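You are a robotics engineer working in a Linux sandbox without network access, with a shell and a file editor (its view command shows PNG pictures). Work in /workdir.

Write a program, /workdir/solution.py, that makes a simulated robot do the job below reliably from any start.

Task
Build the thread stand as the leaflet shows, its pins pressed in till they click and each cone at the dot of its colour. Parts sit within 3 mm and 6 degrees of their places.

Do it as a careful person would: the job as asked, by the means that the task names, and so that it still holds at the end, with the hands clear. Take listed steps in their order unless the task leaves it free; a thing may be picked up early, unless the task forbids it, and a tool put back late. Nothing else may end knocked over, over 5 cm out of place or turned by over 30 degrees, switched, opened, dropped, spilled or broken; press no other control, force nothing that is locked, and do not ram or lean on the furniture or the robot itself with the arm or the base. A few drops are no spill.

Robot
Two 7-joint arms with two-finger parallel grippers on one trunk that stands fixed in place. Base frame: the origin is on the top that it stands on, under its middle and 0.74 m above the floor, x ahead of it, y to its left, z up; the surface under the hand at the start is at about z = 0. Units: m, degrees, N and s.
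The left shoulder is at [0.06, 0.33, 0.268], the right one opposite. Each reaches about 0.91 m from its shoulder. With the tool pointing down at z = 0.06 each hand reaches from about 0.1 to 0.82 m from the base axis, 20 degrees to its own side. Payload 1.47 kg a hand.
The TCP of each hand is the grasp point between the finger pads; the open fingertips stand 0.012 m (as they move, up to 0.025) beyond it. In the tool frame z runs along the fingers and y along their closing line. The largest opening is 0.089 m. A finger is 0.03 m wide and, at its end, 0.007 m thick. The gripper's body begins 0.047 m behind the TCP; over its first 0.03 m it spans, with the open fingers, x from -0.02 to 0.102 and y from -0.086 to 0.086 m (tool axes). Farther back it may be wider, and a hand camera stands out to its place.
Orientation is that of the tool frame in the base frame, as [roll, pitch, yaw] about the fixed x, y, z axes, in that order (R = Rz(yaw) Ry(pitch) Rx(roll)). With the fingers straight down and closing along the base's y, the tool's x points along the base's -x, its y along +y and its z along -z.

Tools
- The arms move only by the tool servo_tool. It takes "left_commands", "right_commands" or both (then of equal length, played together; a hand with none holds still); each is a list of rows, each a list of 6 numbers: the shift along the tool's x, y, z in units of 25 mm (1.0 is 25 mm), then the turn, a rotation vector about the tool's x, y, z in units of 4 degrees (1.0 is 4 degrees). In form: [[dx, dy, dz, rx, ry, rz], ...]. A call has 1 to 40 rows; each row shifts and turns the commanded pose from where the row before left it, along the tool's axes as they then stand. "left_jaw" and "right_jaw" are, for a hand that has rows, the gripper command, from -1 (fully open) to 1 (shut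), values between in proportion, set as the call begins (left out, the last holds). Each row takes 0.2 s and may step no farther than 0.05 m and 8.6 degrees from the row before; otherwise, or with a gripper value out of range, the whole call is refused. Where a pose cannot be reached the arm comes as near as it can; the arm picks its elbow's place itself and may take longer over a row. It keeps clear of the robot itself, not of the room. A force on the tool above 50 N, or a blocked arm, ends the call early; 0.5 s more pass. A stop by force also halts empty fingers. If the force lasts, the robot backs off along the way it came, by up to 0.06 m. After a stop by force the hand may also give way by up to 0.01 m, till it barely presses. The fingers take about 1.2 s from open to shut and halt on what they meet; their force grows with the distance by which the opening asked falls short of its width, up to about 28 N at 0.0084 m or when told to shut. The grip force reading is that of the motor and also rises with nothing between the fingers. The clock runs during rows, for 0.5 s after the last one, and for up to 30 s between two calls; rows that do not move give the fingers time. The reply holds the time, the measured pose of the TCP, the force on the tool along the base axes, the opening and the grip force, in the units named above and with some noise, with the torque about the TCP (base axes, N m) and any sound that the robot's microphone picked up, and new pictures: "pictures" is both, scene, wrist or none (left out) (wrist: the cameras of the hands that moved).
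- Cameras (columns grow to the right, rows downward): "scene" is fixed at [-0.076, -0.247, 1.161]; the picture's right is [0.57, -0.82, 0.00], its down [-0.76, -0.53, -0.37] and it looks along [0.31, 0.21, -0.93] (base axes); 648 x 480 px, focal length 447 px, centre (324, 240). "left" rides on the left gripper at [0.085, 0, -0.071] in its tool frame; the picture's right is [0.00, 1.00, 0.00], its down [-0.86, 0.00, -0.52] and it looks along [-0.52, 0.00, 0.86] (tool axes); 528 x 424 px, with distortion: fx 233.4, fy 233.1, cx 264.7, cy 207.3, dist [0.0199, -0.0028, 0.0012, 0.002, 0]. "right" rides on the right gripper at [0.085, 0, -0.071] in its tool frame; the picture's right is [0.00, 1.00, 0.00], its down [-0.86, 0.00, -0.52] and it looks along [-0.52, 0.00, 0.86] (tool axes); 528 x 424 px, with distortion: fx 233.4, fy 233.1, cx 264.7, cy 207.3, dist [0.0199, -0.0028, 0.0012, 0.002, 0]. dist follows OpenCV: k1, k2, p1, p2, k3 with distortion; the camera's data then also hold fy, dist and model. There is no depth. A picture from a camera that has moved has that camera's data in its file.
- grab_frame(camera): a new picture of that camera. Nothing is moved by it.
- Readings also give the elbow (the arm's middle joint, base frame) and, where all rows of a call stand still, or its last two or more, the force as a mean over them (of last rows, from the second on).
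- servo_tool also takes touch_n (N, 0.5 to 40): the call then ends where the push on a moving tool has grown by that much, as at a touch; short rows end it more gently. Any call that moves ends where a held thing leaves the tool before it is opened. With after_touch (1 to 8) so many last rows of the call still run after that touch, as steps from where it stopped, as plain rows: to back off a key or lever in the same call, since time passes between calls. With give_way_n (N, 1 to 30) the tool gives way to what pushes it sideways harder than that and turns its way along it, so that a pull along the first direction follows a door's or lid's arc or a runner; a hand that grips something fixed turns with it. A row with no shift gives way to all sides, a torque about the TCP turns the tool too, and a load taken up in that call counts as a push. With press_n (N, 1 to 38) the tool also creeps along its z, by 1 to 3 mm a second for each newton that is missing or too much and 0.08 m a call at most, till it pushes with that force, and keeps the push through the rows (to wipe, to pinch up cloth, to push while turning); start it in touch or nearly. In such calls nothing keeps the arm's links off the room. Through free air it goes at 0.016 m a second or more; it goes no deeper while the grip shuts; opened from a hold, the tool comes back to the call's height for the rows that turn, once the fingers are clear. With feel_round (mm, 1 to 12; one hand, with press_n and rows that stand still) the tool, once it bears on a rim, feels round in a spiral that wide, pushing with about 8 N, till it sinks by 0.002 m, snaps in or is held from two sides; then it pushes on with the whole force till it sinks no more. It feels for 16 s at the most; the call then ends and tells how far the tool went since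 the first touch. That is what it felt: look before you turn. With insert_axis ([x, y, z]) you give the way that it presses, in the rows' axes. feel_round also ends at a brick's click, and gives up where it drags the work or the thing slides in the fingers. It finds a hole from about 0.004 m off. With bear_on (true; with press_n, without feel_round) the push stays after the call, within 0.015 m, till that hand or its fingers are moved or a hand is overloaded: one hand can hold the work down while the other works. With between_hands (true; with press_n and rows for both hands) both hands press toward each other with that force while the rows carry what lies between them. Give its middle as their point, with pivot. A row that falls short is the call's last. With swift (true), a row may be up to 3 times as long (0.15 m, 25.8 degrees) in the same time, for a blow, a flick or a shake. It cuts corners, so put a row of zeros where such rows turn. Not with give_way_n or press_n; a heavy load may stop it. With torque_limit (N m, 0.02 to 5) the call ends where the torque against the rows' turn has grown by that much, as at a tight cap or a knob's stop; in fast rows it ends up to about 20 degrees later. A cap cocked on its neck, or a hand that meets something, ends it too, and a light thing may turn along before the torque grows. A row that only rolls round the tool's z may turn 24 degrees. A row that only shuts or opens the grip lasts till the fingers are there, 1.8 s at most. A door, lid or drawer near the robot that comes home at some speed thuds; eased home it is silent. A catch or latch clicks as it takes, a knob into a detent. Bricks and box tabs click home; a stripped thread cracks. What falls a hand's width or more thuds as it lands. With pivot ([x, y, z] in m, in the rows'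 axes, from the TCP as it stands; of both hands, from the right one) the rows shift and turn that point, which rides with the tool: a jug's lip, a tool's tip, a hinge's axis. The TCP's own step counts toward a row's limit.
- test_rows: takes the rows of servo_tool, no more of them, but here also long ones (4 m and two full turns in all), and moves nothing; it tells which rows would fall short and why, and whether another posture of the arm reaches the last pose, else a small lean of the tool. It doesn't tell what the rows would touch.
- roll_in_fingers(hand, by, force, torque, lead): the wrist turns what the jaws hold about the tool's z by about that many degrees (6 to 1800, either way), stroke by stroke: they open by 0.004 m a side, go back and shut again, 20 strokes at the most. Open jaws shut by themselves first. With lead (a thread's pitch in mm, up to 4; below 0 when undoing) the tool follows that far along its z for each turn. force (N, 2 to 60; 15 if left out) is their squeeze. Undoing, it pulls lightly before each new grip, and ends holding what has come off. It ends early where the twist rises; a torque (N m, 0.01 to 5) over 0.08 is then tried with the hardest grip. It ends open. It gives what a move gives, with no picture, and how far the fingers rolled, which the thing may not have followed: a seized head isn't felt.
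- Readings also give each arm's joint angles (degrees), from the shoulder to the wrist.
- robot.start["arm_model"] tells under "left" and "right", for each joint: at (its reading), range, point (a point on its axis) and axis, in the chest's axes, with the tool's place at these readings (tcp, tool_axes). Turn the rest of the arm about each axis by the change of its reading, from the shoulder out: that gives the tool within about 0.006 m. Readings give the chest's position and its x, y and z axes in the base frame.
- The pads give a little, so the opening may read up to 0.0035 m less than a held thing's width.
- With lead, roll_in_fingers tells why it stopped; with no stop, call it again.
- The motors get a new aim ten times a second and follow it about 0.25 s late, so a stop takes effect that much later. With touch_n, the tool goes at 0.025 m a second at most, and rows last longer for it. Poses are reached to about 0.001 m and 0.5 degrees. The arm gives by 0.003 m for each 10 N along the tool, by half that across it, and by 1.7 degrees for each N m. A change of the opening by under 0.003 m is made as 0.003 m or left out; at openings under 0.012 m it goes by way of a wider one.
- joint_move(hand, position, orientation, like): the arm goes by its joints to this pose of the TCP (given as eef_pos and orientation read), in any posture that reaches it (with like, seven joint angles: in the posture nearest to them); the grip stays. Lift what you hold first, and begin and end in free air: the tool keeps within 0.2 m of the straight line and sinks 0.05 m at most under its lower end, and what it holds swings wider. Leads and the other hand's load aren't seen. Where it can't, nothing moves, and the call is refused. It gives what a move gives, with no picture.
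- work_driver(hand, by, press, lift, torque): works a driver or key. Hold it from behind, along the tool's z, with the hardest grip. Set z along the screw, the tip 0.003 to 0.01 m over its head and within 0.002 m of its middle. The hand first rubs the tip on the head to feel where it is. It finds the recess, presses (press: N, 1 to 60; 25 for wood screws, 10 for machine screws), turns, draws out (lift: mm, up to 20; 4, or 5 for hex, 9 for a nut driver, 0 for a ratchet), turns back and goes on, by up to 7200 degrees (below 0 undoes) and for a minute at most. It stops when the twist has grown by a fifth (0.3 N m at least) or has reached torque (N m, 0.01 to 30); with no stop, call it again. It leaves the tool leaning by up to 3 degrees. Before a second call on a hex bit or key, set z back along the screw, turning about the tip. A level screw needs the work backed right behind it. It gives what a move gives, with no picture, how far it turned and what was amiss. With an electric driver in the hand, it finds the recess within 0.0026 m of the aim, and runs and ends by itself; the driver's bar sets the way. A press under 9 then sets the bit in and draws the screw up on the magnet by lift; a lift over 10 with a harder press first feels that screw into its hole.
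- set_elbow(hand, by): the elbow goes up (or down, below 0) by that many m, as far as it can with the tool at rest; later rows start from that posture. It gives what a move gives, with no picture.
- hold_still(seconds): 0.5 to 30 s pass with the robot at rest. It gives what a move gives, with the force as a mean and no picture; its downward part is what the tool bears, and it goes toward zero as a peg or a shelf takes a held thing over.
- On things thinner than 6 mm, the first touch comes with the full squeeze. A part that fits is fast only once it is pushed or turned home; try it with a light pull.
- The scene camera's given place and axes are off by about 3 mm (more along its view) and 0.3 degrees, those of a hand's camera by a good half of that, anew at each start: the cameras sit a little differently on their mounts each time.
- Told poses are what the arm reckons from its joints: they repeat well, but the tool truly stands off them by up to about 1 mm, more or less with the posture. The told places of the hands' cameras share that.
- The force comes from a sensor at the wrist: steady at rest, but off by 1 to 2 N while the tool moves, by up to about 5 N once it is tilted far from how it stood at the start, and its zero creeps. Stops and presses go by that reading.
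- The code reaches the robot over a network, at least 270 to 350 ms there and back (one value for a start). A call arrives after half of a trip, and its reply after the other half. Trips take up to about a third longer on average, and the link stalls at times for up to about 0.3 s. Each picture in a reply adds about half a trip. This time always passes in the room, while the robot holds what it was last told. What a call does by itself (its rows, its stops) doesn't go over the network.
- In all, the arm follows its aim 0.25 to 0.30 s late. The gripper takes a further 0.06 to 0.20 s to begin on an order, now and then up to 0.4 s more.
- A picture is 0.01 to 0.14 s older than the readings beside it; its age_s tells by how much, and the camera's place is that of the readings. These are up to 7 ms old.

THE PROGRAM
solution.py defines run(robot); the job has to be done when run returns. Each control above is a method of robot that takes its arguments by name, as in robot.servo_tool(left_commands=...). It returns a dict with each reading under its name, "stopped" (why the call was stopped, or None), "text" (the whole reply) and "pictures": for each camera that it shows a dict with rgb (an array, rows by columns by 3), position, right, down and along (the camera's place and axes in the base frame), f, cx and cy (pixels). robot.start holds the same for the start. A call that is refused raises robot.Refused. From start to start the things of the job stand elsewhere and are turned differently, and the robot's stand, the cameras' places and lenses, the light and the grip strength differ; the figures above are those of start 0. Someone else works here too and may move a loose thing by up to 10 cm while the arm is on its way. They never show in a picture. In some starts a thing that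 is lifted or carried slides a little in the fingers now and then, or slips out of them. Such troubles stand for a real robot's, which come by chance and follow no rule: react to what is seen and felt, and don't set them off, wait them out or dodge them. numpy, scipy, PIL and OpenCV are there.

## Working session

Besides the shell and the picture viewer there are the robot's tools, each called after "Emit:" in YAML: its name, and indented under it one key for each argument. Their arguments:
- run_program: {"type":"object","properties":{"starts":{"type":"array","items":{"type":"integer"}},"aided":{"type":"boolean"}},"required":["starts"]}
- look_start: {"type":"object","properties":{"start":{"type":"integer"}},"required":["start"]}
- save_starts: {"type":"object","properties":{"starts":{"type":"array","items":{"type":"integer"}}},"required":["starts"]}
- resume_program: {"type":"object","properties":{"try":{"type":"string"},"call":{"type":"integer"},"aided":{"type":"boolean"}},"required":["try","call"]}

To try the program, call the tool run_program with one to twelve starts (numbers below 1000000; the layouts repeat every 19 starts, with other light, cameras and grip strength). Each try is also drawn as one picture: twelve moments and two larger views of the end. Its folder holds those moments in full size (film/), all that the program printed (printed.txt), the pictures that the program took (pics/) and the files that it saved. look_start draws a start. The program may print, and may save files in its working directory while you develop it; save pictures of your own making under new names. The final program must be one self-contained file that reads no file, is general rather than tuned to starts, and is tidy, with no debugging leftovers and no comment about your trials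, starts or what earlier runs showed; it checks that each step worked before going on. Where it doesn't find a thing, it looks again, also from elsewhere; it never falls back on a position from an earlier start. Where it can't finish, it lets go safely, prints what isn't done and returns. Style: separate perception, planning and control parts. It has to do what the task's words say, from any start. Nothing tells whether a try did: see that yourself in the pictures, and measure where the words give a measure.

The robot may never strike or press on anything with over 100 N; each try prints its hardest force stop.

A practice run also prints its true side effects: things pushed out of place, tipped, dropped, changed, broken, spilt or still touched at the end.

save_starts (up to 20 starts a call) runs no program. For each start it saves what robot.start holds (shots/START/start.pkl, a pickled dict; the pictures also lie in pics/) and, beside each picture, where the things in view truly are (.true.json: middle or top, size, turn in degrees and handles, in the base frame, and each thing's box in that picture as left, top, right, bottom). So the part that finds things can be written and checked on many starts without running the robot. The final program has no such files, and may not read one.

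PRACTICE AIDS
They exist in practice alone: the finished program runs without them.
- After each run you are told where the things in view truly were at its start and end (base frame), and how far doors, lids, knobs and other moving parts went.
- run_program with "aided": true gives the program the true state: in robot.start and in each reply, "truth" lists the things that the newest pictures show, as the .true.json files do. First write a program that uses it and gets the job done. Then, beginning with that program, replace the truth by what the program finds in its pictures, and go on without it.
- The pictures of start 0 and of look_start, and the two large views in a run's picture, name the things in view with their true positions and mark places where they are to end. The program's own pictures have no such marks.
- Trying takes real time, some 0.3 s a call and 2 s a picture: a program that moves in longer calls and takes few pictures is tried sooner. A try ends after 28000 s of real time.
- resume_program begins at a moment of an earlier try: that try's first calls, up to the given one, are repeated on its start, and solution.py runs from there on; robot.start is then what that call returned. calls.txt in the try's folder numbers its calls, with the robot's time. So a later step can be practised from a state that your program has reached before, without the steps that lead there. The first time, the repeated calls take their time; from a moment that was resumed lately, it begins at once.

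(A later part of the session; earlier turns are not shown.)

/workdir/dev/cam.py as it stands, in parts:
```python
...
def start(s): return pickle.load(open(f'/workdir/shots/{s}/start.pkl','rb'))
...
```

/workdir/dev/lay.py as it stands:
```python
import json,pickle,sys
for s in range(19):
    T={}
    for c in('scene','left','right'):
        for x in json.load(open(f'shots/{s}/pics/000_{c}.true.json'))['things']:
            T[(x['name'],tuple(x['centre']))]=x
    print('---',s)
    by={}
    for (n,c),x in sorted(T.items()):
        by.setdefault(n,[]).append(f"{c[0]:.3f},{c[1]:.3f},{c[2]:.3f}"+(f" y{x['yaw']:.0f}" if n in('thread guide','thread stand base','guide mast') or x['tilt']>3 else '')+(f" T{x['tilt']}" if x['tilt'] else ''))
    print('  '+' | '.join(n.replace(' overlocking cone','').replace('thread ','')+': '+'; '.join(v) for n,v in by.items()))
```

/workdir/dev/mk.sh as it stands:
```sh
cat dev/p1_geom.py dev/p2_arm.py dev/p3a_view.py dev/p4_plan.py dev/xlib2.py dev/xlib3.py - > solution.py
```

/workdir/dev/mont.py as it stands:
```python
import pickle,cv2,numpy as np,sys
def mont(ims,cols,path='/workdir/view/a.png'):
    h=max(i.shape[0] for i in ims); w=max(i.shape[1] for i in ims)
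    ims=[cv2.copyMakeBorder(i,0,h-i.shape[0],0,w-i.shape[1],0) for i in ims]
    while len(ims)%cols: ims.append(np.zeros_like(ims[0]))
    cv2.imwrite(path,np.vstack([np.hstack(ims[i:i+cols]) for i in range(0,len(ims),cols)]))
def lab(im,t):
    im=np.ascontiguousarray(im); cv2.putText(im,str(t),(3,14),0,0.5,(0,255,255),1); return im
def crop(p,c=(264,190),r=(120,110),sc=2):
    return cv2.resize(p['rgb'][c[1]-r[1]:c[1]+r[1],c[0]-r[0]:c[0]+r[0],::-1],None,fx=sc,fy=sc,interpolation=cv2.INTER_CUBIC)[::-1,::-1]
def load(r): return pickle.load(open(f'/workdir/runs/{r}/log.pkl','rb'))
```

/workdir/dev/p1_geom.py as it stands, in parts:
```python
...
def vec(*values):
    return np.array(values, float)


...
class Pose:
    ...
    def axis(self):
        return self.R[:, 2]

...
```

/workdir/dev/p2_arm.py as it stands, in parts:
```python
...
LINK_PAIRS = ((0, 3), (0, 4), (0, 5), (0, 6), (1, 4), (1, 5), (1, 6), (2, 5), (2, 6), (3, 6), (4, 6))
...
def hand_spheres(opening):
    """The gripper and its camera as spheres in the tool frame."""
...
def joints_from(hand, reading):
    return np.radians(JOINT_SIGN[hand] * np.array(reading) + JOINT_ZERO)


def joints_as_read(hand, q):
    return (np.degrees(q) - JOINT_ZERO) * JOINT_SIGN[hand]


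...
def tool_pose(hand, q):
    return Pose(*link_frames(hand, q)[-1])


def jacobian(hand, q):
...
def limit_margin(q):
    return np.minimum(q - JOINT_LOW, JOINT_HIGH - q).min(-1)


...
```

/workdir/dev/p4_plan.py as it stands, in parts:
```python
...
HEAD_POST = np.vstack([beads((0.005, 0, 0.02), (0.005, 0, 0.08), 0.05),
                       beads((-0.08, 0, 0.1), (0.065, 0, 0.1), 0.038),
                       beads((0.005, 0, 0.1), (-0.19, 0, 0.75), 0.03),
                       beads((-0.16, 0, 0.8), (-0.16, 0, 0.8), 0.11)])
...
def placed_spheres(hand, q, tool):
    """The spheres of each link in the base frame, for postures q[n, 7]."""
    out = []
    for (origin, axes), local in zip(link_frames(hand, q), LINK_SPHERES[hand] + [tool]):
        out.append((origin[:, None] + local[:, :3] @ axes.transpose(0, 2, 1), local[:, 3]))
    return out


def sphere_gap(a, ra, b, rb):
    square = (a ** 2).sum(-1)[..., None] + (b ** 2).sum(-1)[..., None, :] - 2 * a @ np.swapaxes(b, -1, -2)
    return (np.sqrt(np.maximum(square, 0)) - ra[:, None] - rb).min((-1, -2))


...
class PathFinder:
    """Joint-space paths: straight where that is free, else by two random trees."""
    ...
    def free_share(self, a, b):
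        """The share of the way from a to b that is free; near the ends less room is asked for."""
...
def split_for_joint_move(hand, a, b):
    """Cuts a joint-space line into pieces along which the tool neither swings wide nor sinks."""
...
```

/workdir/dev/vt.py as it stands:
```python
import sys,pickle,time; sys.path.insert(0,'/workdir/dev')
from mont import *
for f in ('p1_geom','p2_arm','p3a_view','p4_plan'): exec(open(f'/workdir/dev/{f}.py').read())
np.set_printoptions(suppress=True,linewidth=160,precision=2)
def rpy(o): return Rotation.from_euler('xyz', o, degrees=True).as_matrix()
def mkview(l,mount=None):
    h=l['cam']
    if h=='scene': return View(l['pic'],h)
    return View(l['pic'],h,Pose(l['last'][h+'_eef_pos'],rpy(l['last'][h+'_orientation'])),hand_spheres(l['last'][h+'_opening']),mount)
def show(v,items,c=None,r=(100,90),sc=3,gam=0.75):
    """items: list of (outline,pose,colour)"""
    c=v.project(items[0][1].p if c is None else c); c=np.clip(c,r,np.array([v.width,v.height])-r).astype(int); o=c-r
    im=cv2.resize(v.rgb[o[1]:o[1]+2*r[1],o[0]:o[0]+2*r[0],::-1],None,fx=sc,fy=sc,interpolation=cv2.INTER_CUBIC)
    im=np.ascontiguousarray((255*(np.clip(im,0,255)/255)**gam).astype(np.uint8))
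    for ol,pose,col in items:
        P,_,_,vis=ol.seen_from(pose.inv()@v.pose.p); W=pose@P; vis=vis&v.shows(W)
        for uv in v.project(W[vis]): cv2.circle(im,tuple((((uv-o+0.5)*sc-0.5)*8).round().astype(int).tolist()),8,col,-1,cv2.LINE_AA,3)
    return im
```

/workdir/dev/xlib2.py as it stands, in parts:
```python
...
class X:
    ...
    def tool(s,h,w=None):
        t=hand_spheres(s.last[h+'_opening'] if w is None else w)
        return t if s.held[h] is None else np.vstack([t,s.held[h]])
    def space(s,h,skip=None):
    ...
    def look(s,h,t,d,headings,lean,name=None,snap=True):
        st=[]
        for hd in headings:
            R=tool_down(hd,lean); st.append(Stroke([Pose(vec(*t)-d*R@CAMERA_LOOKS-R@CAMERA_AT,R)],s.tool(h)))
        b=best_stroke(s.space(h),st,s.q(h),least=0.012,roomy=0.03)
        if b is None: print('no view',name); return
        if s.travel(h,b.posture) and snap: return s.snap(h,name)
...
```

```bash
cd /workdir; python3 dev/lay.py; tail -80 solution.py | sed -n '/^def run/,$p'; cat runs/007_start5/calls.txt | tail -30
```

```text
--- 0
  cone holder: 0.420,0.164,0.029; 0.420,0.298,0.029; 0.420,0.365,0.029; 0.474,0.454,0.020 | felt pad: 0.245,0.210,0.013; 0.245,0.320,0.013; 0.333,0.210,0.013; 0.333,0.320,0.013 | green: 0.375,-0.415,0.064 | guide mast: 0.490,-0.385,0.109 y-90 | spool pin: 0.500,0.231,0.057; 0.500,0.298,0.057; 0.500,0.365,0.057 | guide: 0.266,-0.526,0.022 y18 T1 | stand base: 0.245,-0.028,0.024 y-18 | yellow: 0.378,-0.345,0.064
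--- 1
  blue: 0.200,-0.485,0.064 | cone holder: 0.420,0.114,0.029; 0.420,0.248,0.029; 0.420,0.315,0.029; 0.471,0.413,0.020 | felt pad: 0.245,0.160,0.013; 0.245,0.270,0.013; 0.333,0.160,0.013; 0.333,0.270,0.013 | green: 0.345,-0.503,0.064 | guide mast: 0.481,-0.434,0.109 y-88 | red: 0.230,-0.368,0.064 | spool pin: 0.500,0.315,0.057 | guide: 0.338,-0.588,0.022 y174 T1 | stand base: 0.302,-0.102,0.024 y-17 | yellow: 0.387,-0.391,0.064
--- 2
  blue: 0.205,-0.422,0.064 | cone holder: 0.420,0.164,0.029; 0.420,0.231,0.029; 0.420,0.365,0.029; 0.494,0.461,0.020 | felt pad: 0.245,0.210,0.013; 0.245,0.320,0.013; 0.333,0.210,0.013; 0.333,0.320,0.013 | green: 0.329,-0.419,0.064 | guide mast: 0.482,-0.379,0.109 y-89 | red: 0.256,-0.314,0.064 | spool pin: 0.500,0.365,0.057 | guide: 0.301,-0.590,0.013 y9 T180 | stand base: 0.282,-0.069,0.024 y139 | yellow: 0.389,-0.328,0.064
--- 3
  blue: 0.108,-0.449,0.055 | cone holder: 0.370,0.114,0.029; 0.370,0.181,0.029; 0.370,0.248,0.029; 0.377,0.407,0.020 | felt pad: 0.195,0.160,0.013; 0.195,0.270,0.013; 0.283,0.160,0.013; 0.283,0.270,0.013 | green: 0.295,-0.474,0.064 | guide mast: 0.440,-0.435,0.109 y-90 | red: 0.215,-0.365,0.064 | spool pin: 0.450,0.315,0.057 | guide: 0.315,-0.556,0.023 y0 | stand base: 0.276,-0.054,0.024 y-19 | yellow: 0.310,-0.374,0.064
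--- 4
  blue: 0.116,-0.177,0.055 | cone holder: 0.420,0.364,0.029; 0.420,0.431,0.029; 0.420,0.498,0.029; 0.491,0.648,0.020 | felt pad: 0.245,0.410,0.013; 0.245,0.520,0.013; 0.333,0.410,0.013; 0.333,0.520,0.013 | green: 0.375,-0.215,0.064 | guide mast: 0.490,-0.185,0.109 y-90 | red: 0.234,-0.110,0.064 | spool pin: 0.500,0.565,0.057 | guide: 0.365,-0.306,0.023 y0 | stand base: 0.283,0.100,0.024 y-27 | yellow: 0.300,-0.193,0.064
--- 5
  blue: 0.266,-0.428,0.064 | cone holder: 0.420,0.164,0.029; 0.420,0.231,0.029; 0.420,0.365,0.029; 0.451,0.505,0.020 | felt pad: 0.245,0.210,0.013; 0.245,0.320,0.013; 0.333,0.210,0.013; 0.333,0.320,0.013 | green: 0.356,-0.443,0.064 | guide mast: 0.490,-0.385,0.109 y-90 | red: 0.228,-0.186,0.022 y0 T95 | spool pin: 0.500,0.365,0.057 | guide: 0.365,-0.506,0.023 y0 | stand base: 0.273,-0.044,0.024 y15 | yellow: 0.386,-0.301,0.064
--- 6
  cone holder: 0.420,0.114,0.029; 0.420,0.248,0.029; 0.420,0.315,0.029; 0.428,0.399,0.020 | felt pad: 0.245,0.160,0.013; 0.245,0.270,0.013; 0.333,0.160,0.013; 0.333,0.270,0.013 | green: 0.308,-0.470,0.064 | guide mast: 0.490,-0.435,0.109 y-90 | red: 0.265,-0.365,0.064 | spool pin: 0.500,0.248,0.057; 0.500,0.315,0.057 | guide: 0.365,-0.556,0.023 y0 | stand base: 0.278,-0.123,0.024 y79 | yellow: 0.396,-0.414,0.064
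--- 7
  blue: 0.226,-0.355,0.064 | cone holder: 0.420,0.214,0.029; 0.420,0.281,0.029; 0.420,0.348,0.029; 0.497,0.489,0.020 | felt pad: 0.245,0.260,0.013; 0.245,0.370,0.013; 0.333,0.260,0.013; 0.333,0.370,0.013 | green: 0.375,-0.365,0.064 | guide mast: 0.490,-0.335,0.109 y-90 | red: 0.265,-0.265,0.064 | spool pin: 0.500,0.415,0.057 | guide: 0.365,-0.456,0.023 y0 | stand base: 0.246,0.030,0.024 y-157 | yellow: 0.354,-0.267,0.064
--- 8
  blue: 0.086,-0.166,0.055 | cone holder: 0.420,0.364,0.029; 0.420,0.431,0.029; 0.420,0.498,0.029; 0.438,0.634,0.020 | felt pad: 0.245,0.410,0.013; 0.245,0.520,0.013; 0.333,0.410,0.013; 0.333,0.520,0.013 | green: 0.293,-0.244,0.064 | guide mast: 0.490,-0.185,0.109 y-90 | red: 0.265,-0.115,0.064 | spool pin: 0.500,0.565,0.057 | guide: 0.365,-0.306,0.023 y0 | stand base: 0.294,0.090,0.024 y160 | yellow: 0.374,-0.168,0.064
--- 9
  cone holder: 0.420,0.364,0.029; 0.420,0.431,0.029; 0.420,0.498,0.029; 0.455,0.663,0.020 | felt pad: 0.245,0.410,0.013; 0.245,0.520,0.013; 0.333,0.410,0.013; 0.333,0.520,0.013 | green: 0.348,-0.218,0.064 | guide mast: 0.490,-0.185,0.109 y-90 | spool pin: 0.500,0.431,0.057; 0.500,0.498,0.057; 0.500,0.565,0.057 | guide: 0.318,-0.334,0.022 y156 T1 | stand base: 0.304,0.100,0.024 y150 | yellow: 0.375,-0.115,0.064
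--- 10
  blue: 0.201,-0.393,0.064 | cone holder: 0.367,0.497,0.020; 0.370,0.214,0.029; 0.370,0.348,0.029; 0.442,0.540,0.020 | felt pad: 0.195,0.370,0.013; 0.283,0.260,0.013; 0.283,0.370,0.013 | green: 0.288,-0.382,0.064 | guide mast: 0.436,-0.339,0.109 y-91 | spool pin: 0.450,0.281,0.057; 0.450,0.348,0.057; 0.450,0.415,0.057 | guide: 0.309,-0.458,0.023 y-1 | stand base: 0.254,-0.017,0.024 y-150 | yellow: 0.331,-0.280,0.064
--- 11
  blue: 0.245,-0.482,0.064 | cone holder: 0.420,0.114,0.029; 0.420,0.181,0.029; 0.420,0.248,0.029; 0.449,0.408,0.020 | felt pad: 0.245,0.160,0.013; 0.245,0.270,0.013; 0.333,0.160,0.013; 0.333,0.270,0.013 | green: 0.339,-0.487,0.064 | guide mast: 0.490,-0.435,0.109 y-90 | red: 0.265,-0.365,0.064 | spool pin: 0.500,0.315,0.057 | guide: 0.275,-0.576,0.022 y-171 T2 | stand base: 0.250,-0.121,0.024 y-98 | yellow: 0.412,-0.355,0.064
--- 12
  blue: 0.170,-0.332,0.064 | cone holder: 0.370,0.214,0.029; 0.370,0.281,0.029; 0.370,0.348,0.029; 0.392,0.494,0.020 | felt pad: 0.195,0.370,0.013; 0.283,0.260,0.013; 0.283,0.370,0.013 | green: 0.288,-0.365,0.064 | guide mast: 0.441,-0.326,0.109 y-89 | spool pin: 0.450,0.281,0.057; 0.450,0.348,0.057; 0.450,0.415,0.057 | guide: 0.318,-0.450,0.023 y1 | stand base: 0.274,-0.051,0.024 y-164 | yellow: 0.356,-0.259,0.064
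--- 13
  blue: 0.099,-0.497,0.055 | cone holder: 0.420,0.064,0.029; 0.420,0.131,0.029; 0.420,0.198,0.029; 0.421,0.351,0.020 | felt pad: 0.245,0.110,0.013; 0.245,0.220,0.013; 0.333,0.110,0.013; 0.333,0.220,0.013 | green: 0.325,-0.520,0.064 | guide mast: 0.490,-0.485,0.109 y-90 | red: 0.227,-0.401,0.064 | spool pin: 0.500,0.265,0.057 | guide: 0.365,-0.606,0.023 y0 | stand base: 0.310,-0.170,0.024 y-90 | yellow: 0.349,-0.416,0.064
--- 14
  blue: 0.237,-0.389,0.064 | cone holder: 0.420,0.214,0.029; 0.420,0.281,0.029; 0.420,0.348,0.029; 0.484,0.499,0.020 | felt pad: 0.245,0.260,0.013; 0.245,0.370,0.013; 0.333,0.260,0.013; 0.333,0.370,0.013 | green: 0.335,-0.375,0.064 | guide mast: 0.481,-0.315,0.109 y-87 | red: 0.252,-0.259,0.064 | spool pin: 0.500,0.415,0.057 | guide: 0.266,-0.468,0.022 y12 T1 | stand base: 0.252,-0.008,0.024 y133 | yellow: 0.346,-0.277,0.064
--- 15
  cone holder: 0.420,0.364,0.029; 0.420,0.431,0.029; 0.420,0.498,0.029; 0.461,0.662,0.020 | felt pad: 0.245,0.410,0.013; 0.245,0.520,0.013; 0.333,0.410,0.013; 0.333,0.520,0.013 | green: 0.375,-0.215,0.064 | guide mast: 0.490,-0.185,0.109 y-90 | red: 0.180,-0.002,0.022 y84 T95 | spool pin: 0.500,0.498,0.057; 0.500,0.565,0.057 | guide: 0.365,-0.306,0.023 y0 | stand base: 0.293,0.103,0.024 y171 | yellow: 0.395,-0.095,0.064
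--- 16
  blue: 0.231,-0.529,0.064 | cone holder: 0.420,0.064,0.029; 0.420,0.131,0.029; 0.420,0.198,0.029; 0.470,0.386,0.020 | felt pad: 0.245,0.110,0.013; 0.245,0.220,0.013; 0.333,0.110,0.013; 0.333,0.220,0.013 | green: 0.347,-0.536,0.064 | guide mast: 0.490,-0.485,0.109 y-90 | red: 0.230,-0.419,0.064 | spool pin: 0.500,0.265,0.057 | guide: 0.365,-0.606,0.023 y0 | stand base: 0.260,-0.172,0.024 y85 | yellow: 0.339,-0.403,0.064
--- 17
  blue: 0.258,-0.547,0.064 | cone holder: 0.420,0.062,0.029; 0.420,0.129,0.029; 0.420,0.196,0.029; 0.435,0.395,0.020 | felt pad: 0.245,0.107,0.013; 0.245,0.217,0.013; 0.333,0.108,0.013; 0.333,0.218,0.013 | green: 0.371,-0.514,0.064 | guide mast: 0.484,-0.480,0.109 y-88 | red: 0.257,-0.419,0.064 | spool pin: 0.499,0.264,0.057 | guide: 0.365,-0.606,0.023 y2 | stand base: 0.318,-0.128,0.024 y16 | yellow: 0.406,-0.415,0.064
--- 18
  blue: 0.215,-0.453,0.064 | cone holder: 0.370,0.114,0.029; 0.370,0.248,0.029; 0.370,0.315,0.029; 0.397,0.416,0.020 | felt pad: 0.195,0.160,0.013; 0.195,0.270,0.013; 0.283,0.160,0.013; 0.283,0.270,0.013 | green: 0.321,-0.488,0.064 | guide mast: 0.440,-0.435,0.109 y-90 | red: 0.215,-0.365,0.064 | spool pin: 0.450,0.315,0.057 | guide: 0.315,-0.556,0.023 y0 | stand base: 0.260,-0.120,0.024 y-90 | yellow: 0.286,-0.334,0.064
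def run(robot):
    x=X(robot); A=range(0,360,15); h='left'; T=x.things
    BR,MR=calib(x,'right')
    x.look('right',(0.33,-0.42,0),0.42,A,30,'trayR')
    B,M=calib(x,h); y=np.degrees(B.yaw)
    def pick(p,w,heads,up,held,name):
        b=goto(x,h,lambda hd:[Pose(p+[0,0,up],tool_down(hd)),Pose(p,tool_down(hd))],heads,w)
        x.jaw(h,w); x.snap(h,name+' pre'); x.go(h,b.poses[1]); x.go(h,b.poses[1]); x.jaw(h,0); x.say(h,name+' gripped')
        x.go(h,b.poses[0]); x.held[h]=held; return b.poses[0].R
    def hover(s,w,name,heads=A,up=0.006):
        b=goto(x,h,lambda hd:[Pose(s+[0,0,0.04],tool_down(hd)),Pose(s+[0,0,0.02],tool_down(hd))],heads,w)
        R=b.poses[0].R; x.go(h,Pose(s+[0,0,up],R)); x.go(h,Pose(s+[0,0,up],R),say='hover'); x.snap(h,name+' hover'); return R
    def leave(s,R,w,name,up=0.04):
        x.jaw(h,w); x.held[h]=None; x.go(h,Pose(s+[0,0,up],R)); x.snap(h,name+' done')
    for k,off in ((0,0),(1,0.001),(2,0.0018),(3,0.003)):
        pick(vec(0.5,0.164+0.067*k,0.094),0.04,[180,165,195],0.08,beads((0,0,0.03),(0,0,0.082),0.005),'pin')
        s=B@[ST[k]+off,0,0.029+0.085]; R=hover(s,0.009,'pin')
        x.go(h,Pose(s-[0,0,0.004],R),step=0.002,touch_n=4,say='touch')
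        if x.last['stopped']: x.call(h,[[0]*6]*3,press_n=12,feel_round=4); x.say(h,'feel')
        s=x.pose(h).p; s[2]=0.114
        x.go(h,Pose(s-[0,0,0.018],R),step=0.001,touch_n=18,say='push')
        leave(s,R,0.03,'pin',0.06); x.add('pin',B@[ST[k],0,0.057],[0.009,0.009,0.114]); tr(x,'base',B)
    for k,(p,off) in enumerate(zip(((0.333,0.21),(0.333,0.32),(0.245,0.21),(0.245,0.32)),(0,0.001,0.002,0.003))):
        pick(vec(*p,0.0105+0.0221),0.068,A,0.07,beads((-0.015,0,0.015),(0.015,0,0.015),0.012),'pad')
        s=B@[ST[k]+off,0,0.114+0.0236]; R=hover(s,0.054,'pad',[y+90,y-90,y+75,y-75]*0+[y,y+180,y+15,y+195,y-15,y+165])
        x.go(h,Pose(s-[0,0,0.066],R),step=0.005,touch_n=3,say='touch')
        leave(s,R,0.066,'pad'); tr(x,'pad',B)
    for k,(p,off) in enumerate(zip(((0.42,0.164),(0.42,0.231),(0.42,0.365)),(0,0.001,0.002))):
        pick(vec(*p,0.029+0.024),0.05,A,0.08,beads((0,0,0.025),(0,0,0.025),0.019),'holder')
        s=B@[ST[k]+off,0,0.114+0.044]; R=hover(s,0.032,'holder',[y,y+180,y+15,y+195,y-15,y+165])
        x.go(h,Pose(s-[0,0,0.095],R),step=0.005,touch_n=4,say='touch')
        leave(s,R,0.045,'holder'); tr(x,'holder',B)
    x.look(h,B@[0,0,0.05],0.3,[y+90,y-90,y+70,y+110],0,'all'); x.look(h,(0.3,0.2,0),0.4,A,30,'tray')
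    h='right'; B=BR
    for k,n in ((0,'blue'),(1,'green'),(3,'yellow')):
        p=vec(*T[n+' overlocking cone'][0]['centre'])+[0,0,0.04]
        pick(p,0.065,A,0.13,beads((0,0,0.03),(0,0,0.07),0.027),'cone')
        s=B@[ST[k]+0.001*k,0,0.114+0.095]; R=hover(s,0.04,'cone',[y+90,y-90,y+75,y-75,y,y+180])
        x.go(h,Pose(s-[0,0,0.095],R),step=0.005,touch_n=4,say='touch')
        leave(s,R,0.06,'cone',0.0); tr(x,'cone',B)
    pick(vec(0.49,-0.385,0.197),0.04,[0,180],0.06,beads((0,0,0.03),(0,0,0.18),0.009),'mast')
    s=B@[0,0,0.047+0.188]; R=hover(s,0.008,'mast',[y+90,y-90])
    x.go(h,Pose(s-[0,0,0.006],R),step=0.002,touch_n=4,say='touch')
    x.go(h,Pose(s-[0,0,0.036],R),step=0.002,touch_n=8,say='push'); x.go(h,Pose(s-[0,0,0.04],R),step=0.001,touch_n=8,say='push')
    leave(s,R,0.04,'mast'); tr(x,'mast',B)
    pick(vec(0.365,-0.506,0.036+0.012),0.05,[0,180],0.1,beads((-0.14,0,0.018),(0.14,0,0.018),0.013),'guide')
    s=B@[0,0,0.217+0.038]; R=hover(s,0.023,'guide',[y,y+180])
    x.look('left',B@[0,0,0.21],0.2,[y+90,y+70,y+110],-40,'guide side')
    x.go(h,Pose(s-[0,0,0.006],R),step=0.002,touch_n=4,say='touch')
    x.go(h,Pose(s-[0,0,0.026],R),step=0.002,touch_n=8,say='push'); x.go(h,Pose(s-[0,0,0.03],R),step=0.001,touch_n=8,say='push')
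    leave(s,R,0.05,'guide'); tr(x,'guide',B); tr(x,'mast',B); x.snap('left','end')
_run=run
def run(robot):
    global X
    X0=X; keep=[]
    def X(r): keep.append(X0(r)); return keep[0]
    try: _run(robot)
    finally: keep[0].save()
196 352.7 s servo_tool
197 353.9 s servo_tool
198 355.7 s servo_tool
199 356.0 s grab_frame
200 358.8 s joint_move
201 359.1 s grab_frame
202 361.3 s joint_move
203 361.6 s grab_frame
204 363.4 s joint_move
205 364.9 s servo_tool
206 365.2 s grab_frame
207 367.2 s servo_tool
208 368.2 s servo_tool
209 370.4 s servo_tool
210 372.3 s servo_tool
211 374.5 s joint_move
212 375.9 s servo_tool
213 376.8 s servo_tool
214 377.1 s grab_frame
215 382.4 s servo_tool
216 384.1 s servo_tool
217 385.4 s servo_tool
218 385.7 s grab_frame
219 389.5 s joint_move
220 390.9 s servo_tool
221 391.1 s grab_frame
222 393.1 s servo_tool
223 394.2 s servo_tool
224 396.5 s servo_tool
225 398.3 s servo_tool
```

View /workdir/start0/pics/000_scene.png

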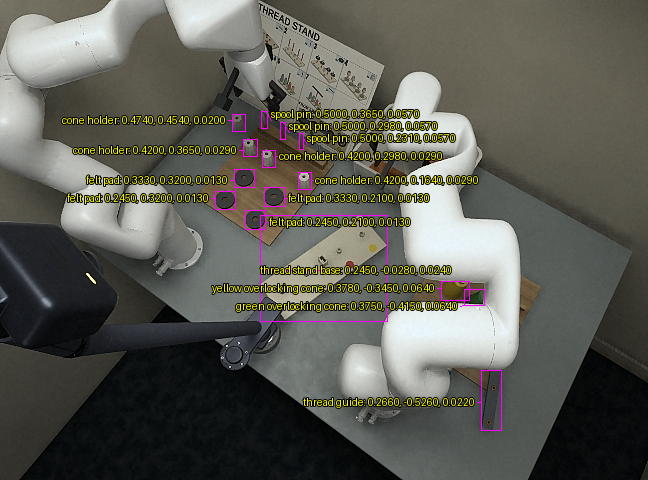

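```bash
cd /workdir; grep -n -i -E "refused|jm dev|NO " runs/00[567]*/printed.txt | cut -c1-260; cat > /tmp/a.py <<'E'
exec(open('/workdir/dev/vt.py').read())
for h,q in (('right',[22,-46,8,51,-84,17,81]),('left',[-119,-19,66,40,-66,2,-86]),('right',[38,-93,-25,5,-73,29,-24]),('left',[38,-93,-25,5,-73,29,-24]),('left',[-151,-31,84,52,-51,-82,-7]),('right',[-151,-31,84,52,-51,-82,-7]),('left',[-133,-5,96,41,10,-74,-43]),('right',[-133,-5,96,41,10,-74,-43])):
    q=np.radians(q)[None]; L=placed_spheres(h,q,hand_spheres(0.088))
    print(h,np.degrees(q[0]),tool_pose(h,q[0]).p.round(3),{p:int(1e3*sphere_gap(*L[p[0]],*L[p[1]])[0]) for p in LINK_PAIRS if sphere_gap(*L[p[0]],*L[p[1]])[0]<0.06},'post',[int(1e3*sphere_gap(*l,HEAD_POST[:,:3],HEAD_POST[:,3])[0]) for l in L], 'z',[int(1e3*(l[0][0][:,2]-l[1]).min()) for l in L])
E
python3 /tmp/a.py
```

```text
runs/005_start2/printed.txt:2:jm dev 9.4 None [-16.   2. -23.  40. -14.  49. -38.] [ -6.   2. -32.  40. -13.  49. -38.]
runs/005_start2/printed.txt:3:no view mast foot
runs/005_start2/printed.txt:4:no view pin
runs/005_start2/printed.txt:5:jm dev 4.2 None [ -1. -10.  16.  29. -51.  13. 101.] [ -5. -10.  20.  29. -49.  12.  99.]
runs/005_start5/printed.txt:2:jm dev 61.7 None [ 38. -93. -25.   5. -73.  29. -24.] [ -16.  -68.   -5.   18. -112.  -32.   30.]
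runs/006_start5/printed.txt:2:jm dev 5.2 None [-113.    5.   53.   47.   -6.   44. -140.] [-108.    5.   48.   48.   -6.   44. -141.]
runs/006_start5/printed.txt:4:REFUSED it found no way there; nothing moved [ 22. -46.   8.  51. -84.  17.  81.]
runs/006_start5/printed.txt:5:jm dev 4.4 None [-47.   1.  12.  57.  -5.  41. 111.] [-51.   1.  16.  57.  -5.  41. 111.]
runs/006_start5/printed.txt:8:jm dev 6.8 None [-62.  -6. -17.  44.  -2.  49. 148.] [-55.  -6. -24.  44.  -3.  50. 149.]
runs/006_start5/printed.txt:17:jm dev 9.0 None [-44.   3.  32.  52.  -2.  49. 154.] [-36.   3.  23.  52.  -2.  49. 153.]
runs/006_start5/printed.txt:20:NO STROKE
runs/006_start5/printed.txt:29:AttributeError: 'NoneType' object has no attribute 'poses'
runs/007_start5/printed.txt:36:REFUSED it found no way there; nothing moved [-119.  -19.   66.   40.  -66.    2.  -86.]
runs/007_start5/printed.txt:42:jm dev 174.0 None [-151.  -31.   84.   52.  -51.  -82.   -7.] [ 12. -27. -41.  49. 123.  21. 148.]
runs/007_start5/printed.txt:43:jm dev 179.7 None [-133.   -5.   96.   41.   10.  -74.  -43.] [ -38.  -24.    1.   42. -170.   50.  128.]
runs/007_start5/printed.txt:74:NO STROKE
runs/007_start5/printed.txt:89:AttributeError: 'NoneType' object has no attribute 'poses'
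right [ 22. -46.   8.  51. -84.  17.  81.] [ 0.41 -0.1   0.66] {(4, 6): 45} post [234, 190, 297, 255, 252, 246, 322] z [-1, 218, 374, 468, 576, 582, 579]
left [-119.  -19.   66.   40.  -66.    2.  -86.] [ 0.41 -0.06  0.23] {(4, 6): 45} post [234, 265, 360, 319, 262, 282, 253] z [-1, 218, 430, 453, 302, 296, 188]
right [ 38. -93. -25.   5. -73.  29. -24.] [ 0.36 -0.24  0.41] {(4, 6): 45} post [234, 196, 394, 392, 363, 301, 340] z [-1, 209, 208, 219, 362, 371, 339]
left [ 38. -93. -25.   5. -73.  29. -24.] [0.36 0.41 0.41] {(0, 4): 14, (1, 4): 12, (1, 5): 57, (4, 6): 45} post [234, 133, 74, 73, 163, 290, 414] z [-1, 209, 208, 285, 327, 371, 339]
left [-151.  -31.   84.   52.  -51.  -82.   -7.] [0.53 0.07 0.44] {(4, 6): 45} post [234, 265, 382, 330, 261, 274, 395] z [-1, 218, 411, 434, 317, 367, 358]
right [-151.  -31.   84.   52.  -51.  -82.   -7.] [ 0.53 -0.59  0.44] {(4, 6): 45} post [234, 265, 294, 350, 554, 600, 664] z [-1, 218, 411, 449, 388, 367, 358]
left [-133.   -5.   96.   41.   10.  -74.  -43.] [ 0.47 -0.01  0.52] {(4, 6): 45} post [234, 265, 305, 328, 327, 309, 394] z [-1, 218, 442, 435, 310, 306, 420]
right [-133.   -5.   96.   41.   10.  -74.  -43.] [ 0.47 -0.67  0.52] {(4, 6): 45} post [234, 265, 284, 364, 513, 560, 658] z [-1, 218, 442, 435, 308, 306, 420]
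```

```bash
cd /workdir; sed -n 28,50p runs/007_start5/printed.txt | cut -c1-200; ls runs/007_start5; cat > /tmp/a.py <<'E'
exec(open('/workdir/dev/vt.py').read())
L=load('007_start5')
for l in L:
    r=l['last']; print(l['name'],r['time'],np.degrees(joints_from('left',r['left_joint angles'])).round(),r['left_eef_pos'],np.degrees(joints_from('right',r['right_joint angles'])).round())
E
python3 /tmp/a.py | sed -n 1,45p; python3 -c "
import pickle; s=pickle.load(open('shots/5/start.pkl','rb')); print(s['arm_model']['left'])"
```

```text
touch t 175.5 z 0.0716 [0.  0.2 0.2] F [0.1, -0.6, 0.5] w 0.0392 24.6 
   truth felt pad [-134.   -1.   21.] -74.0 0 [0.017, 0.025]
pad gripped t 190.0 z 0.0343  F [-1.9, -0.7, 7.4] w 0.0395 24.8 
hover t 198.5 z 0.1435 [-0.3 -0.1  0.1] F [-0.4, -0.3, 0.1] w 0.0395 24.2 
touch t 202.7 z 0.0712 [-0.  -0.2 -0.2] F [-0.4, -0.6, 0.0] w 0.0395 23.9 
   truth felt pad [-55.  -1.  21.] -69.0 0 [0.017, 0.025]
   truth felt pad [-134.   -1.   21.] -74.0 0 [0.017, 0.025]
pad gripped t 218.3 z 0.0339  F [-0.5, -0.2, 4.9] w 0.0395 24.5 
REFUSED it found no way there; nothing moved [-119.  -19.   66.   40.  -66.    2.  -86.]
hover t 225.7 z 0.1367 [-11.3  44.2  -6.7] F [-0.3, -0.3, 0.2] w 0.0392 25.1 
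touch t 227.4 z 0.1326 [-10.8  42.5  61.2] F [-0.3, -0.2, 0.1] w 0.0392 24.7 
   truth felt pad [58. 44. 21.] 147.0 0 [0.017, 0.025]
   truth felt pad [-55.  -1.  21.] -69.0 0 [0.017, 0.025]
   truth felt pad [-134.   -1.   21.] -74.0 0 [0.017, 0.025]
jm dev 174.0 None [-151.  -31.   84.   52.  -51.  -82.   -7.] [ 12. -27. -41.  49. 123.  21. 148.]
jm dev 179.7 None [-133.   -5.   96.   41.   10.  -74.  -43.] [ -38.  -24.    1.   42. -170.   50.  128.]
pad gripped t 260.3 z 0.0341  F [-0.7, 0.2, 4.3] w 0.0395 24.3 
hover t 266.7 z 0.1436 [0.1 0.  0.2] F [-0.2, -0.3, 0.8] w 0.0395 24.2 
touch t 271.1 z 0.0715 [-0.1  0.1  0.1] F [-0.2, -0.2, 0.8] w 0.0395 24.2 
   truth felt pad [136.  -0.  21.] 119.0 0 [0.017, 0.025]
   truth felt pad [58. 44. 21.] 147.0 0 [0.017, 0.025]
   truth felt pad [-55.  -1.  21.] -69.0 0 [0.017, 0.025]
   truth felt pad [-134.   -1.   21.] -74.0 0 [0.017, 0.025]
calls.txt
film
film.png
log.pkl
pics
printed.txt
solution.py
cal 5.4 [-53. -31.  30.  52.  15.  80. 151.] [0.3928, 0.2446, 0.3086] [ 43. -27.  23.  18. -22.  36.  86.]
cal 9.3 [-53. -31.  30.  52.  15.  80. 151.] [0.3928, 0.2446, 0.3086] [ 56. -11.  -5.  31.  -1.  42. -32.]
cal 13.2 [-53. -31.  30.  52.  15.  80. 151.] [0.3928, 0.2446, 0.3086] [  21.    5.   21.   53.   10.   72. -158.]
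cal 19.7 [-53. -31.  30.  52.  15.  80. 151.] [0.3927, 0.2446, 0.3086] [ 37. -15.  10.  27.   4.  43.  99.]
trayR 22.3 [-53. -31.  30.  52.  15.  80. 151.] [0.3928, 0.2444, 0.3086] [  8. -32.   2.  46. -26.  91. 117.]
cal 28.9 [-101.    4.   28.   49.   31.   49. -110.] [0.2572, -0.0733, 0.1349] [  8. -32.   2.  46. -26.  91. 117.]
cal 31.1 [-108.    5.   48.   48.   -6.   44. -141.] [0.2811, -0.049, 0.1165] [  8. -32.   2.  46. -26.  91. 117.]
cal 37.6 [-58.   7.  10.  53. -32.  55. 118.] [0.2981, -0.0542, 0.1354] [  8. -32.   2.  46. -26.  91. 117.]
cal 40.7 [-71.   9.   9.  54.  -2.  45.  34.] [0.2775, -0.0861, 0.1166] [  8. -32.   2.  46. -26.  91. 117.]
pin pre 46.6 [-40.   4.  20.  58.  -2.  54. 160.] [0.5002, 0.1638, 0.1739] [  8. -32.   2.  46. -26.  91. 117.]
pin hover 57.1 [-64.  -2. -15.  42.  -1.  44. 147.] [0.1407, -0.0722, 0.1198] [  8. -32.   2.  46. -26.  91. 117.]
pin done 67.6 [-63.  -7. -15.  45.  -3.  52. 149.] [0.1398, -0.0715, 0.1674] [  8. -32.   2.  46. -26.  91. 117.]
pin pre 72.5 [-106.  -22.   88.   55.   27.   58.  147.] [0.4999, 0.2306, 0.1738] [  8. -32.   2.  46. -26.  91. 117.]
pin hover 84.2 [-128.   -2.   60.   42.    3.   43.  156.] [0.2186, -0.0525, 0.1198] [  8. -32.   2.  46. -26.  91. 117.]
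pin done 96.2 [-124.  -11.   55.   46.   11.   53.  149.] [0.2173, -0.0534, 0.1683] [  8. -32.   2.  46. -26.  91. 117.]
pin pre 99.9 [-91. -17.  83.  52.  21.  56. 160.] [0.4998, 0.2973, 0.1742] [  8. -32.   2.  46. -26.  91. 117.]
pin hover 112.3 [-83.   4.  30.  48.  -3.  45. 144.] [0.3261, -0.0235, 0.1206] [  8. -32.   2.  46. -26.  91. 117.]
pin done 125.2 [-81.  -1.  28.  52.   1.  53. 140.] [0.3228, -0.0246, 0.1691] [  8. -32.   2.  46. -26.  91. 117.]
pin pre 130.0 [-82. -17.  83.  53.  20.  56. 154.] [0.4999, 0.3655, 0.1741] [  8. -32.   2.  46. -26.  91. 117.]
pin hover 141.6 [-86.  13.  44.  56. -12.  47. 145.] [0.4035, -0.0025, 0.1201] [  8. -32.   2.  46. -26.  91. 117.]
pin done 156.0 [-85.   7.  42.  59.  -6.  54. 140.] [0.4, -0.0037, 0.1693] [  8. -32.   2.  46. -26.  91. 117.]
pad pre 160.0 [-42. -23.  19.  19.  11.  41. 148.] [0.333, 0.21, 0.1031] [  8. -32.   2.  46. -26.  91. 117.]
pad hover 171.1 [-63.  -5. -15.  43.  -2.  48.  88.] [0.1407, -0.0724, 0.1438] [  8. -32.   2.  46. -26.  91. 117.]
pad done 179.6 [-62.  -8. -16.  46.  -3.  54.  89.] [0.1406, -0.0729, 0.177] [  8. -32.   2.  46. -26.  91. 117.]
pad pre 184.7 [ -2. -28.   1.  14.   0.  42.  -2.] [0.3329, 0.3204, 0.102] [  8. -32.   2.  46. -26.  91. 117.]
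pad hover 198.5 [-46.  -4. -21.  43.  -3.  47. -80.] [0.2181, -0.0518, 0.1435] [  8. -32.   2.  46. -26.  91. 117.]
pad done 206.7 [-45.  -8. -22.  46.  -3.  54. -79.] [0.2188, -0.0514, 0.1768] [  8. -32.   2.  46. -26.  91. 117.]
pad pre 213.6 [-122.  -36.   69.   28. -136.  -52.  -89.] [0.2447, 0.21, 0.1021] [  8. -32.   2.  46. -26.  91. 117.]
pad hover 225.7 [-176.  -60.   90.   67. -117.  -79.   15.] [0.3145, 0.0206, 0.1367] [  8. -32.   2.  46. -26.  91. 117.]
pad done 230.1 [-176.  -60.   91.   68. -117.  -78.   18.] [0.3169, 0.0178, 0.1346] [  8. -32.   2.  46. -26.  91. 117.]
pad pre 255.3 [ -98.   45.  119.   20.  132.  -57. -119.] [0.2449, 0.32, 0.102] [  8. -32.   2.  46. -26.  91. 117.]
pad hover 266.7 [-81.  55.  70.  95. 128. -77. -37.] [0.4043, -0.003, 0.1436] [  8. -32.   2.  46. -26.  91. 117.]
pad done 274.4 [-81.  52.  71.  98. 131. -80. -39.] [0.4049, -0.0033, 0.1778] [  8. -32.   2.  46. -26.  91. 117.]
holder pre 279.6 [-78.  46.  79.  68. 130. -67.  21.] [0.4197, 0.1642, 0.1323] [  8. -32.   2.  46. -26.  91. 117.]
holder hover 292.8 [-130.   44.   78.   75.  133.  -71.  -37.] [0.1407, -0.0724, 0.1632] [  8. -32.   2.  46. -26.  91. 117.]
holder done 301.5 [-130.   42.   80.   79.  137.  -75.  -40.] [0.1393, -0.0732, 0.198] [  8. -32.   2.  46. -26.  91. 117.]
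holder pre 307.0 [-74.  45.  84.  63. 130. -66.  33.] [0.4195, 0.2312, 0.1331] [  8. -32.   2.  46. -26.  91. 117.]
holder hover 320.5 [-118.   46.   79.   76.  132.  -73.  -25.] [0.2176, -0.0529, 0.1643] [  8. -32.   2.  46. -26.  91. 117.]
holder done 329.3 [-119.   43.   80.   79.  136.  -76.  -28.] [0.219, -0.0514, 0.1976] [  8. -32.   2.  46. -26.  91. 117.]
holder pre 336.4 [-54.  40.  82.  60. 134. -63.  51.] [0.4198, 0.3656, 0.1334] [  8. -32.   2.  46. -26.  91. 117.]
holder hover 347.2 [-94.  43.  66.  86. 139. -71. -19.] [0.3257, -0.0243, 0.1638] [  8. -32.   2.  46. -26.  91. 117.]
holder done 355.7 [-94.  41.  67.  90. 142. -75. -21.] [0.3256, -0.0242, 0.1979] [  8. -32.   2.  46. -26.  91. 117.]
all 358.8 [-111.   20.   71.   74.  159.  -69.   63.] [0.2771, 0.0322, 0.2354] [  8. -32.   2.  46. -26.  91. 117.]
tray 361.3 [-128.   54.  116.   63.  160.  -78.  116.] [0.2849, 0.175, 0.2962] [  8. -32.   2.  46. -26.  91. 117.]
cone pre 364.9 [-128.   54.  116.   63.  160.  -78.  117.] [0.285, 0.1748, 0.2957] [-19. -52.  -5.  24.  -4.  76. 129.]
{'at': [52.52, -31.42, -29.62, 128.42, -15.14, 79.94, -150.65], 'range': [[-175.0, 175.0], [-116.0, 118.0], [-175.0, 175.0], [-3.0, 181.0], [-175.0, 175.0], [-95.0, 178.0], [-175.0, 175.0]], 'point': [[0.06, 0.33, 0.0], [0.06, 0.33, 0.0], [-0.0329, 0.4512, 0.2501], [0.0113, 0.4361, 0.2739], [0.3266, 0.282, 0.2875], [0.3266, 0.282, 0.2875], [0.3928, 0.2448, 0.1904]], 'axis': [[0.0, 0.0, -1.0], [0.7936, 0.6085, 0.0], [0.3172, -0.4137, -0.8534], [0.4332, 0.8637, -0.2577], [-0.8581, 0.4827, 0.1753], [0.4902, 0.8716, -0.0005], [0.0007, 0.0002, 1.0]], 'slides': [False, False, False, False, False, False, False], 'tcp': [0.3927, 0.2447, 0.0406], 'tool_axes': [[-1.0, 0.0, 0.0007], [0.0, 1.0, -0.0002], [-0.0007, -0.0002, -1.0]]}
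```

```bash
cd /workdir; cat > /tmp/a.py <<'E'
exec(open('/workdir/dev/vt.py').read())
def sv(h,q): return np.linalg.svd(jacobian(h,q),compute_uv=False)[-2:]
for h,q in (('right',[22,-46,8,51,-84,17,81]),('left',[-119,-19,66,40,-66,2,-86]),('right',[38,-93,-25,5,-73,29,-24]),('left',[-151,-31,84,52,-51,-82,-7]),('left',[-133,-5,96,41,10,-74,-43])):
    q=np.radians(q); P=tool_pose(h,q); print(h,sv(h,q)*1e3,P.p,P.axis,Rotation.from_matrix(P.R).as_euler('xyz',degrees=True))
out=[]
for run in ('007_start5','005_start5','005_start2'):
  for l in load(run):
    h=l['cam']
    if h=='scene': continue
    q=joints_from(h,l['last'][h+'_joint angles']); out.append((sv(h,q)[-1]*1e3,np.degrees(q).round()))
for o in sorted(out,key=lambda o:o[0])[:12]: print(o)
E
python3 /tmp/a.py
```

```text
right [119.28  50.77] [ 0.41 -0.1   0.66] [0.98 0.19 0.11] [ 47.   -80.7  143.77]
left [87.41 28.49] [ 0.41 -0.06  0.23] [ 0.24 -0.73 -0.64] [175.7   50.12 102.58]
right [69.   53.87] [ 0.36 -0.24  0.41] [ 0.95  0.24 -0.21] [102.57 -16.94 100.61]
left [108.22  67.28] [0.53 0.07 0.44] [ 0.99 -0.1  -0.02] [ 91.25 -22.16  83.7 ]
left [105.03  20.43] [ 0.47 -0.01  0.52] [ 0.64 -0.65  0.42] [ 55.14 -43.04  70.15]
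(np.float64(45.58007613672309), array([-82., -17.,  83.,  53.,  20.,  56., 154.]))
(np.float64(46.196549812270064), array([-91., -17.,  83.,  52.,  21.,  56., 160.]))
(np.float64(49.60212638618958), array([ -8., -14.,  25.,  17., -58.,  23., 111.]))
(np.float64(53.45130692604705), array([-128.,   -2.,   60.,   42.,    3.,   43.,  156.]))
(np.float64(57.398562380943275), array([-106.,  -22.,   88.,   55.,   27.,   58.,  147.]))
(np.float64(59.53394235739932), array([  -5.,  -10.,   -6.,   18., -148.,  -36., -129.]))
(np.float64(60.40400321273636), array([ -38.,  -11.,    6.,   29., -131.,  -40.,   70.]))
(np.float64(65.85300863291866), array([-122.,  -36.,   69.,   28., -136.,  -52.,  -89.]))
(np.float64(66.32805320656875), array([-111.,   20.,   71.,   74.,  159.,  -69.,   63.]))
(np.float64(70.07333855592218), array([-124.,  -11.,   55.,   46.,   11.,   53.,  149.]))
(np.float64(72.74609638949897), array([  0.,   8., -53.,  45.,  17.,  55.,  16.]))
(np.float64(74.1667475702728), array([  -1.,  -34.,   -4.,   20.,  -30.,   22., -140.]))
```

```bash
cd /workdir; sh dev/mk.sh <<'E'
def run(robot):
    x=X(robot); rng=np.random.default_rng(int(abs(robot.start['right_eef_pos'][0])*1e4)); out=[]
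    x.look('left',(0.3,0.3,0),0.4,range(0,360,15),30,snap=False)
    h='right'
    for it in range(170):
        sp=x.space(h); a=x.q(h)
        for _ in range(3000):
            b=a+rng.normal(size=7)*rng.choice([0.15,0.3,0.5])*vec(1,.7,1,.7,1.6,1.3,1.5)
            if limit_margin(b)<0.07: continue
            P=tool_pose(h,b)
            if not(0.2<P.p[2]<0.6 and 0.1<P.p[0]<0.6 and -0.6<P.p[1]<0.0 and P.axis[2]<0.3): continue
            if abs(b[0])>2.4 or abs(b[2])>2.2: continue
            pf=PathFinder(sp,x.tool(h),a,b,0.02)
            if pf.end_gaps[1]>0.015 and pf.free_share(a,b)==1 and len(split_for_joint_move(h,a,b))==1: break
        else: print('none'); continue
        o=Rotation.from_matrix(P.R).as_euler('xyz',degrees=True); t=x.last['time']
        try:
            x.last=robot.joint_move(hand=h,position=P.p.tolist(),orientation=o.tolist(),like=joints_as_read(h,b).tolist()); res=x.q(h); msg=x.last['stopped']
        except robot.Refused as e: res=None; msg=str(e)
        out.append((a,b,res,msg,x.last['time']-t))
    pickle.dump(out,open('jm.pkl','wb'))
E
```

```text
(no output)
```

Emit:
run_program:
  starts: [5,7]
  aided: true

```text
start 5: the program ran to its end; ended at 299 s after 171 calls; force stops 0; side effects: none; picture: runs/008_start5/film.png
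truly, at the start (base frame, m): thread stand base middle [0.273, -0.044, 0.024], turned 15.0 degrees; felt pad middle [0.245, 0.32, 0.013], turned -90.0 degrees; cone holder middle [0.42, 0.365, 0.029], turned -90.0 degrees; blue overlocking cone middle [0.266, -0.428, 0.064], turned 119.0 degrees; felt pad middle [0.245, 0.21, 0.013], turned -90.0 degrees; cone holder middle [0.451, 0.505, 0.02], turned 170.0 degrees; green overlocking cone middle [0.356, -0.443, 0.064], turned -107.0 degrees; felt pad middle [0.333, 0.32, 0.013], turned -90.0 degrees; cone holder middle [0.42, 0.231, 0.029], turned -90.0 degrees; red overlocking cone middle [0.228, -0.186, 0.022], turned 0.0 degrees; felt pad middle [0.333, 0.21, 0.013], turned -90.0 degrees; cone holder middle [0.42, 0.164, 0.029], turned -90.0 degrees; yellow overlocking cone middle [0.386, -0.301, 0.064], turned -9.0 degrees; guide mast middle [0.49, -0.385, 0.109], turned -90.0 degrees; thread guide middle [0.365, -0.506, 0.023], turned 0.0 degrees; spool pin middle [0.5, 0.365, 0.057], turned -90.0 degrees
truly, at the end (base frame, m): thread stand base middle [0.273, -0.044, 0.024], turned 15.0 degrees; felt pad middle [0.245, 0.32, 0.013], turned -90.0 degrees; cone holder middle [0.42, 0.365, 0.029], turned -90.0 degrees; blue overlocking cone middle [0.266, -0.428, 0.064], turned 119.0 degrees; felt pad middle [0.245, 0.21, 0.013], turned -90.0 degrees; cone holder middle [0.451, 0.505, 0.02], turned 170.0 degrees; green overlocking cone middle [0.356, -0.443, 0.064], turned -107.0 degrees; felt pad middle [0.333, 0.32, 0.013], turned -90.0 degrees; cone holder middle [0.42, 0.231, 0.029], turned -90.0 degrees; red overlocking cone middle [0.228, -0.186, 0.022], turned 0.0 degrees; felt pad middle [0.333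, 0.21, 0.013], turned -90.0 degrees; cone holder middle [0.42, 0.164, 0.029], turned -90.0 degrees; yellow overlocking cone middle [0.386, -0.301, 0.064], turned -9.0 degrees; guide mast middle [0.49, -0.385, 0.109], turned -90.0 degrees; thread guide middle [0.365, -0.506, 0.023], turned 0.0 degrees; spool pin middle [0.5, 0.365, 0.057], turned -90.0 degrees

start 7: the program ran to its end; ended at 301 s after 171 calls; force stops 0; side effects: none; picture: runs/008_start7/film.png
truly, at the start (base frame, m): thread stand base middle [0.246, 0.03, 0.024], turned -157.0 degrees; felt pad middle [0.245, 0.37, 0.013], turned -90.0 degrees; cone holder middle [0.497, 0.489, 0.02], turned 92.0 degrees; blue overlocking cone middle [0.226, -0.355, 0.064], turned -154.0 degrees; felt pad middle [0.245, 0.26, 0.013], turned -90.0 degrees; cone holder middle [0.42, 0.348, 0.029], turned -90.0 degrees; green overlocking cone middle [0.375, -0.365, 0.064], turned -90.0 degrees; felt pad middle [0.333, 0.37, 0.013], turned -90.0 degrees; cone holder middle [0.42, 0.281, 0.029], turned -90.0 degrees; red overlocking cone middle [0.265, -0.265, 0.064], turned -90.0 degrees; felt pad middle [0.333, 0.26, 0.013], turned -90.0 degrees; cone holder middle [0.42, 0.214, 0.029], turned -90.0 degrees; yellow overlocking cone middle [0.354, -0.267, 0.064], turned 132.0 degrees; guide mast middle [0.49, -0.335, 0.109], turned -90.0 degrees; thread guide middle [0.365, -0.456, 0.023], turned 0.0 degrees; spool pin middle [0.5, 0.415, 0.057], turned -90.0 degrees
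truly, at the end (base frame, m): thread stand base middle [0.246, 0.03, 0.024], turned -157.0 degrees; felt pad middle [0.245, 0.37, 0.013], turned -90.0 degrees; cone holder middle [0.497, 0.489, 0.02], turned 92.0 degrees; blue overlocking cone middle [0.226, -0.355, 0.064], turned -154.0 degrees; felt pad middle [0.245, 0.26, 0.013], turned -90.0 degrees; cone holder middle [0.42, 0.348, 0.029], turned -90.0 degrees; green overlocking cone middle [0.375, -0.365, 0.064], turned -90.0 degrees; felt pad middle [0.333, 0.37, 0.013], turned -90.0 degrees; cone holder middle [0.42, 0.281, 0.029], turned -90.0 degrees; red overlocking cone middle [0.265, -0.265, 0.064], turned -90.0 degrees; felt pad middle [0.333, 0.26, 0.013], turned -90.0 degrees; cone holder middle [0.42, 0.214, 0.029], turned -90.0 degrees; yellow overlocking cone middle [0.354, -0.267, 0.064], turned 132.0 degrees; guide mast middle [0.49, -0.335, 0.109], turned -90.0 degrees; thread guide middle [0.365, -0.456, 0.023], turned 0.0 degrees; spool pin middle [0.5, 0.415, 0.057], turned -90.0 degrees
```

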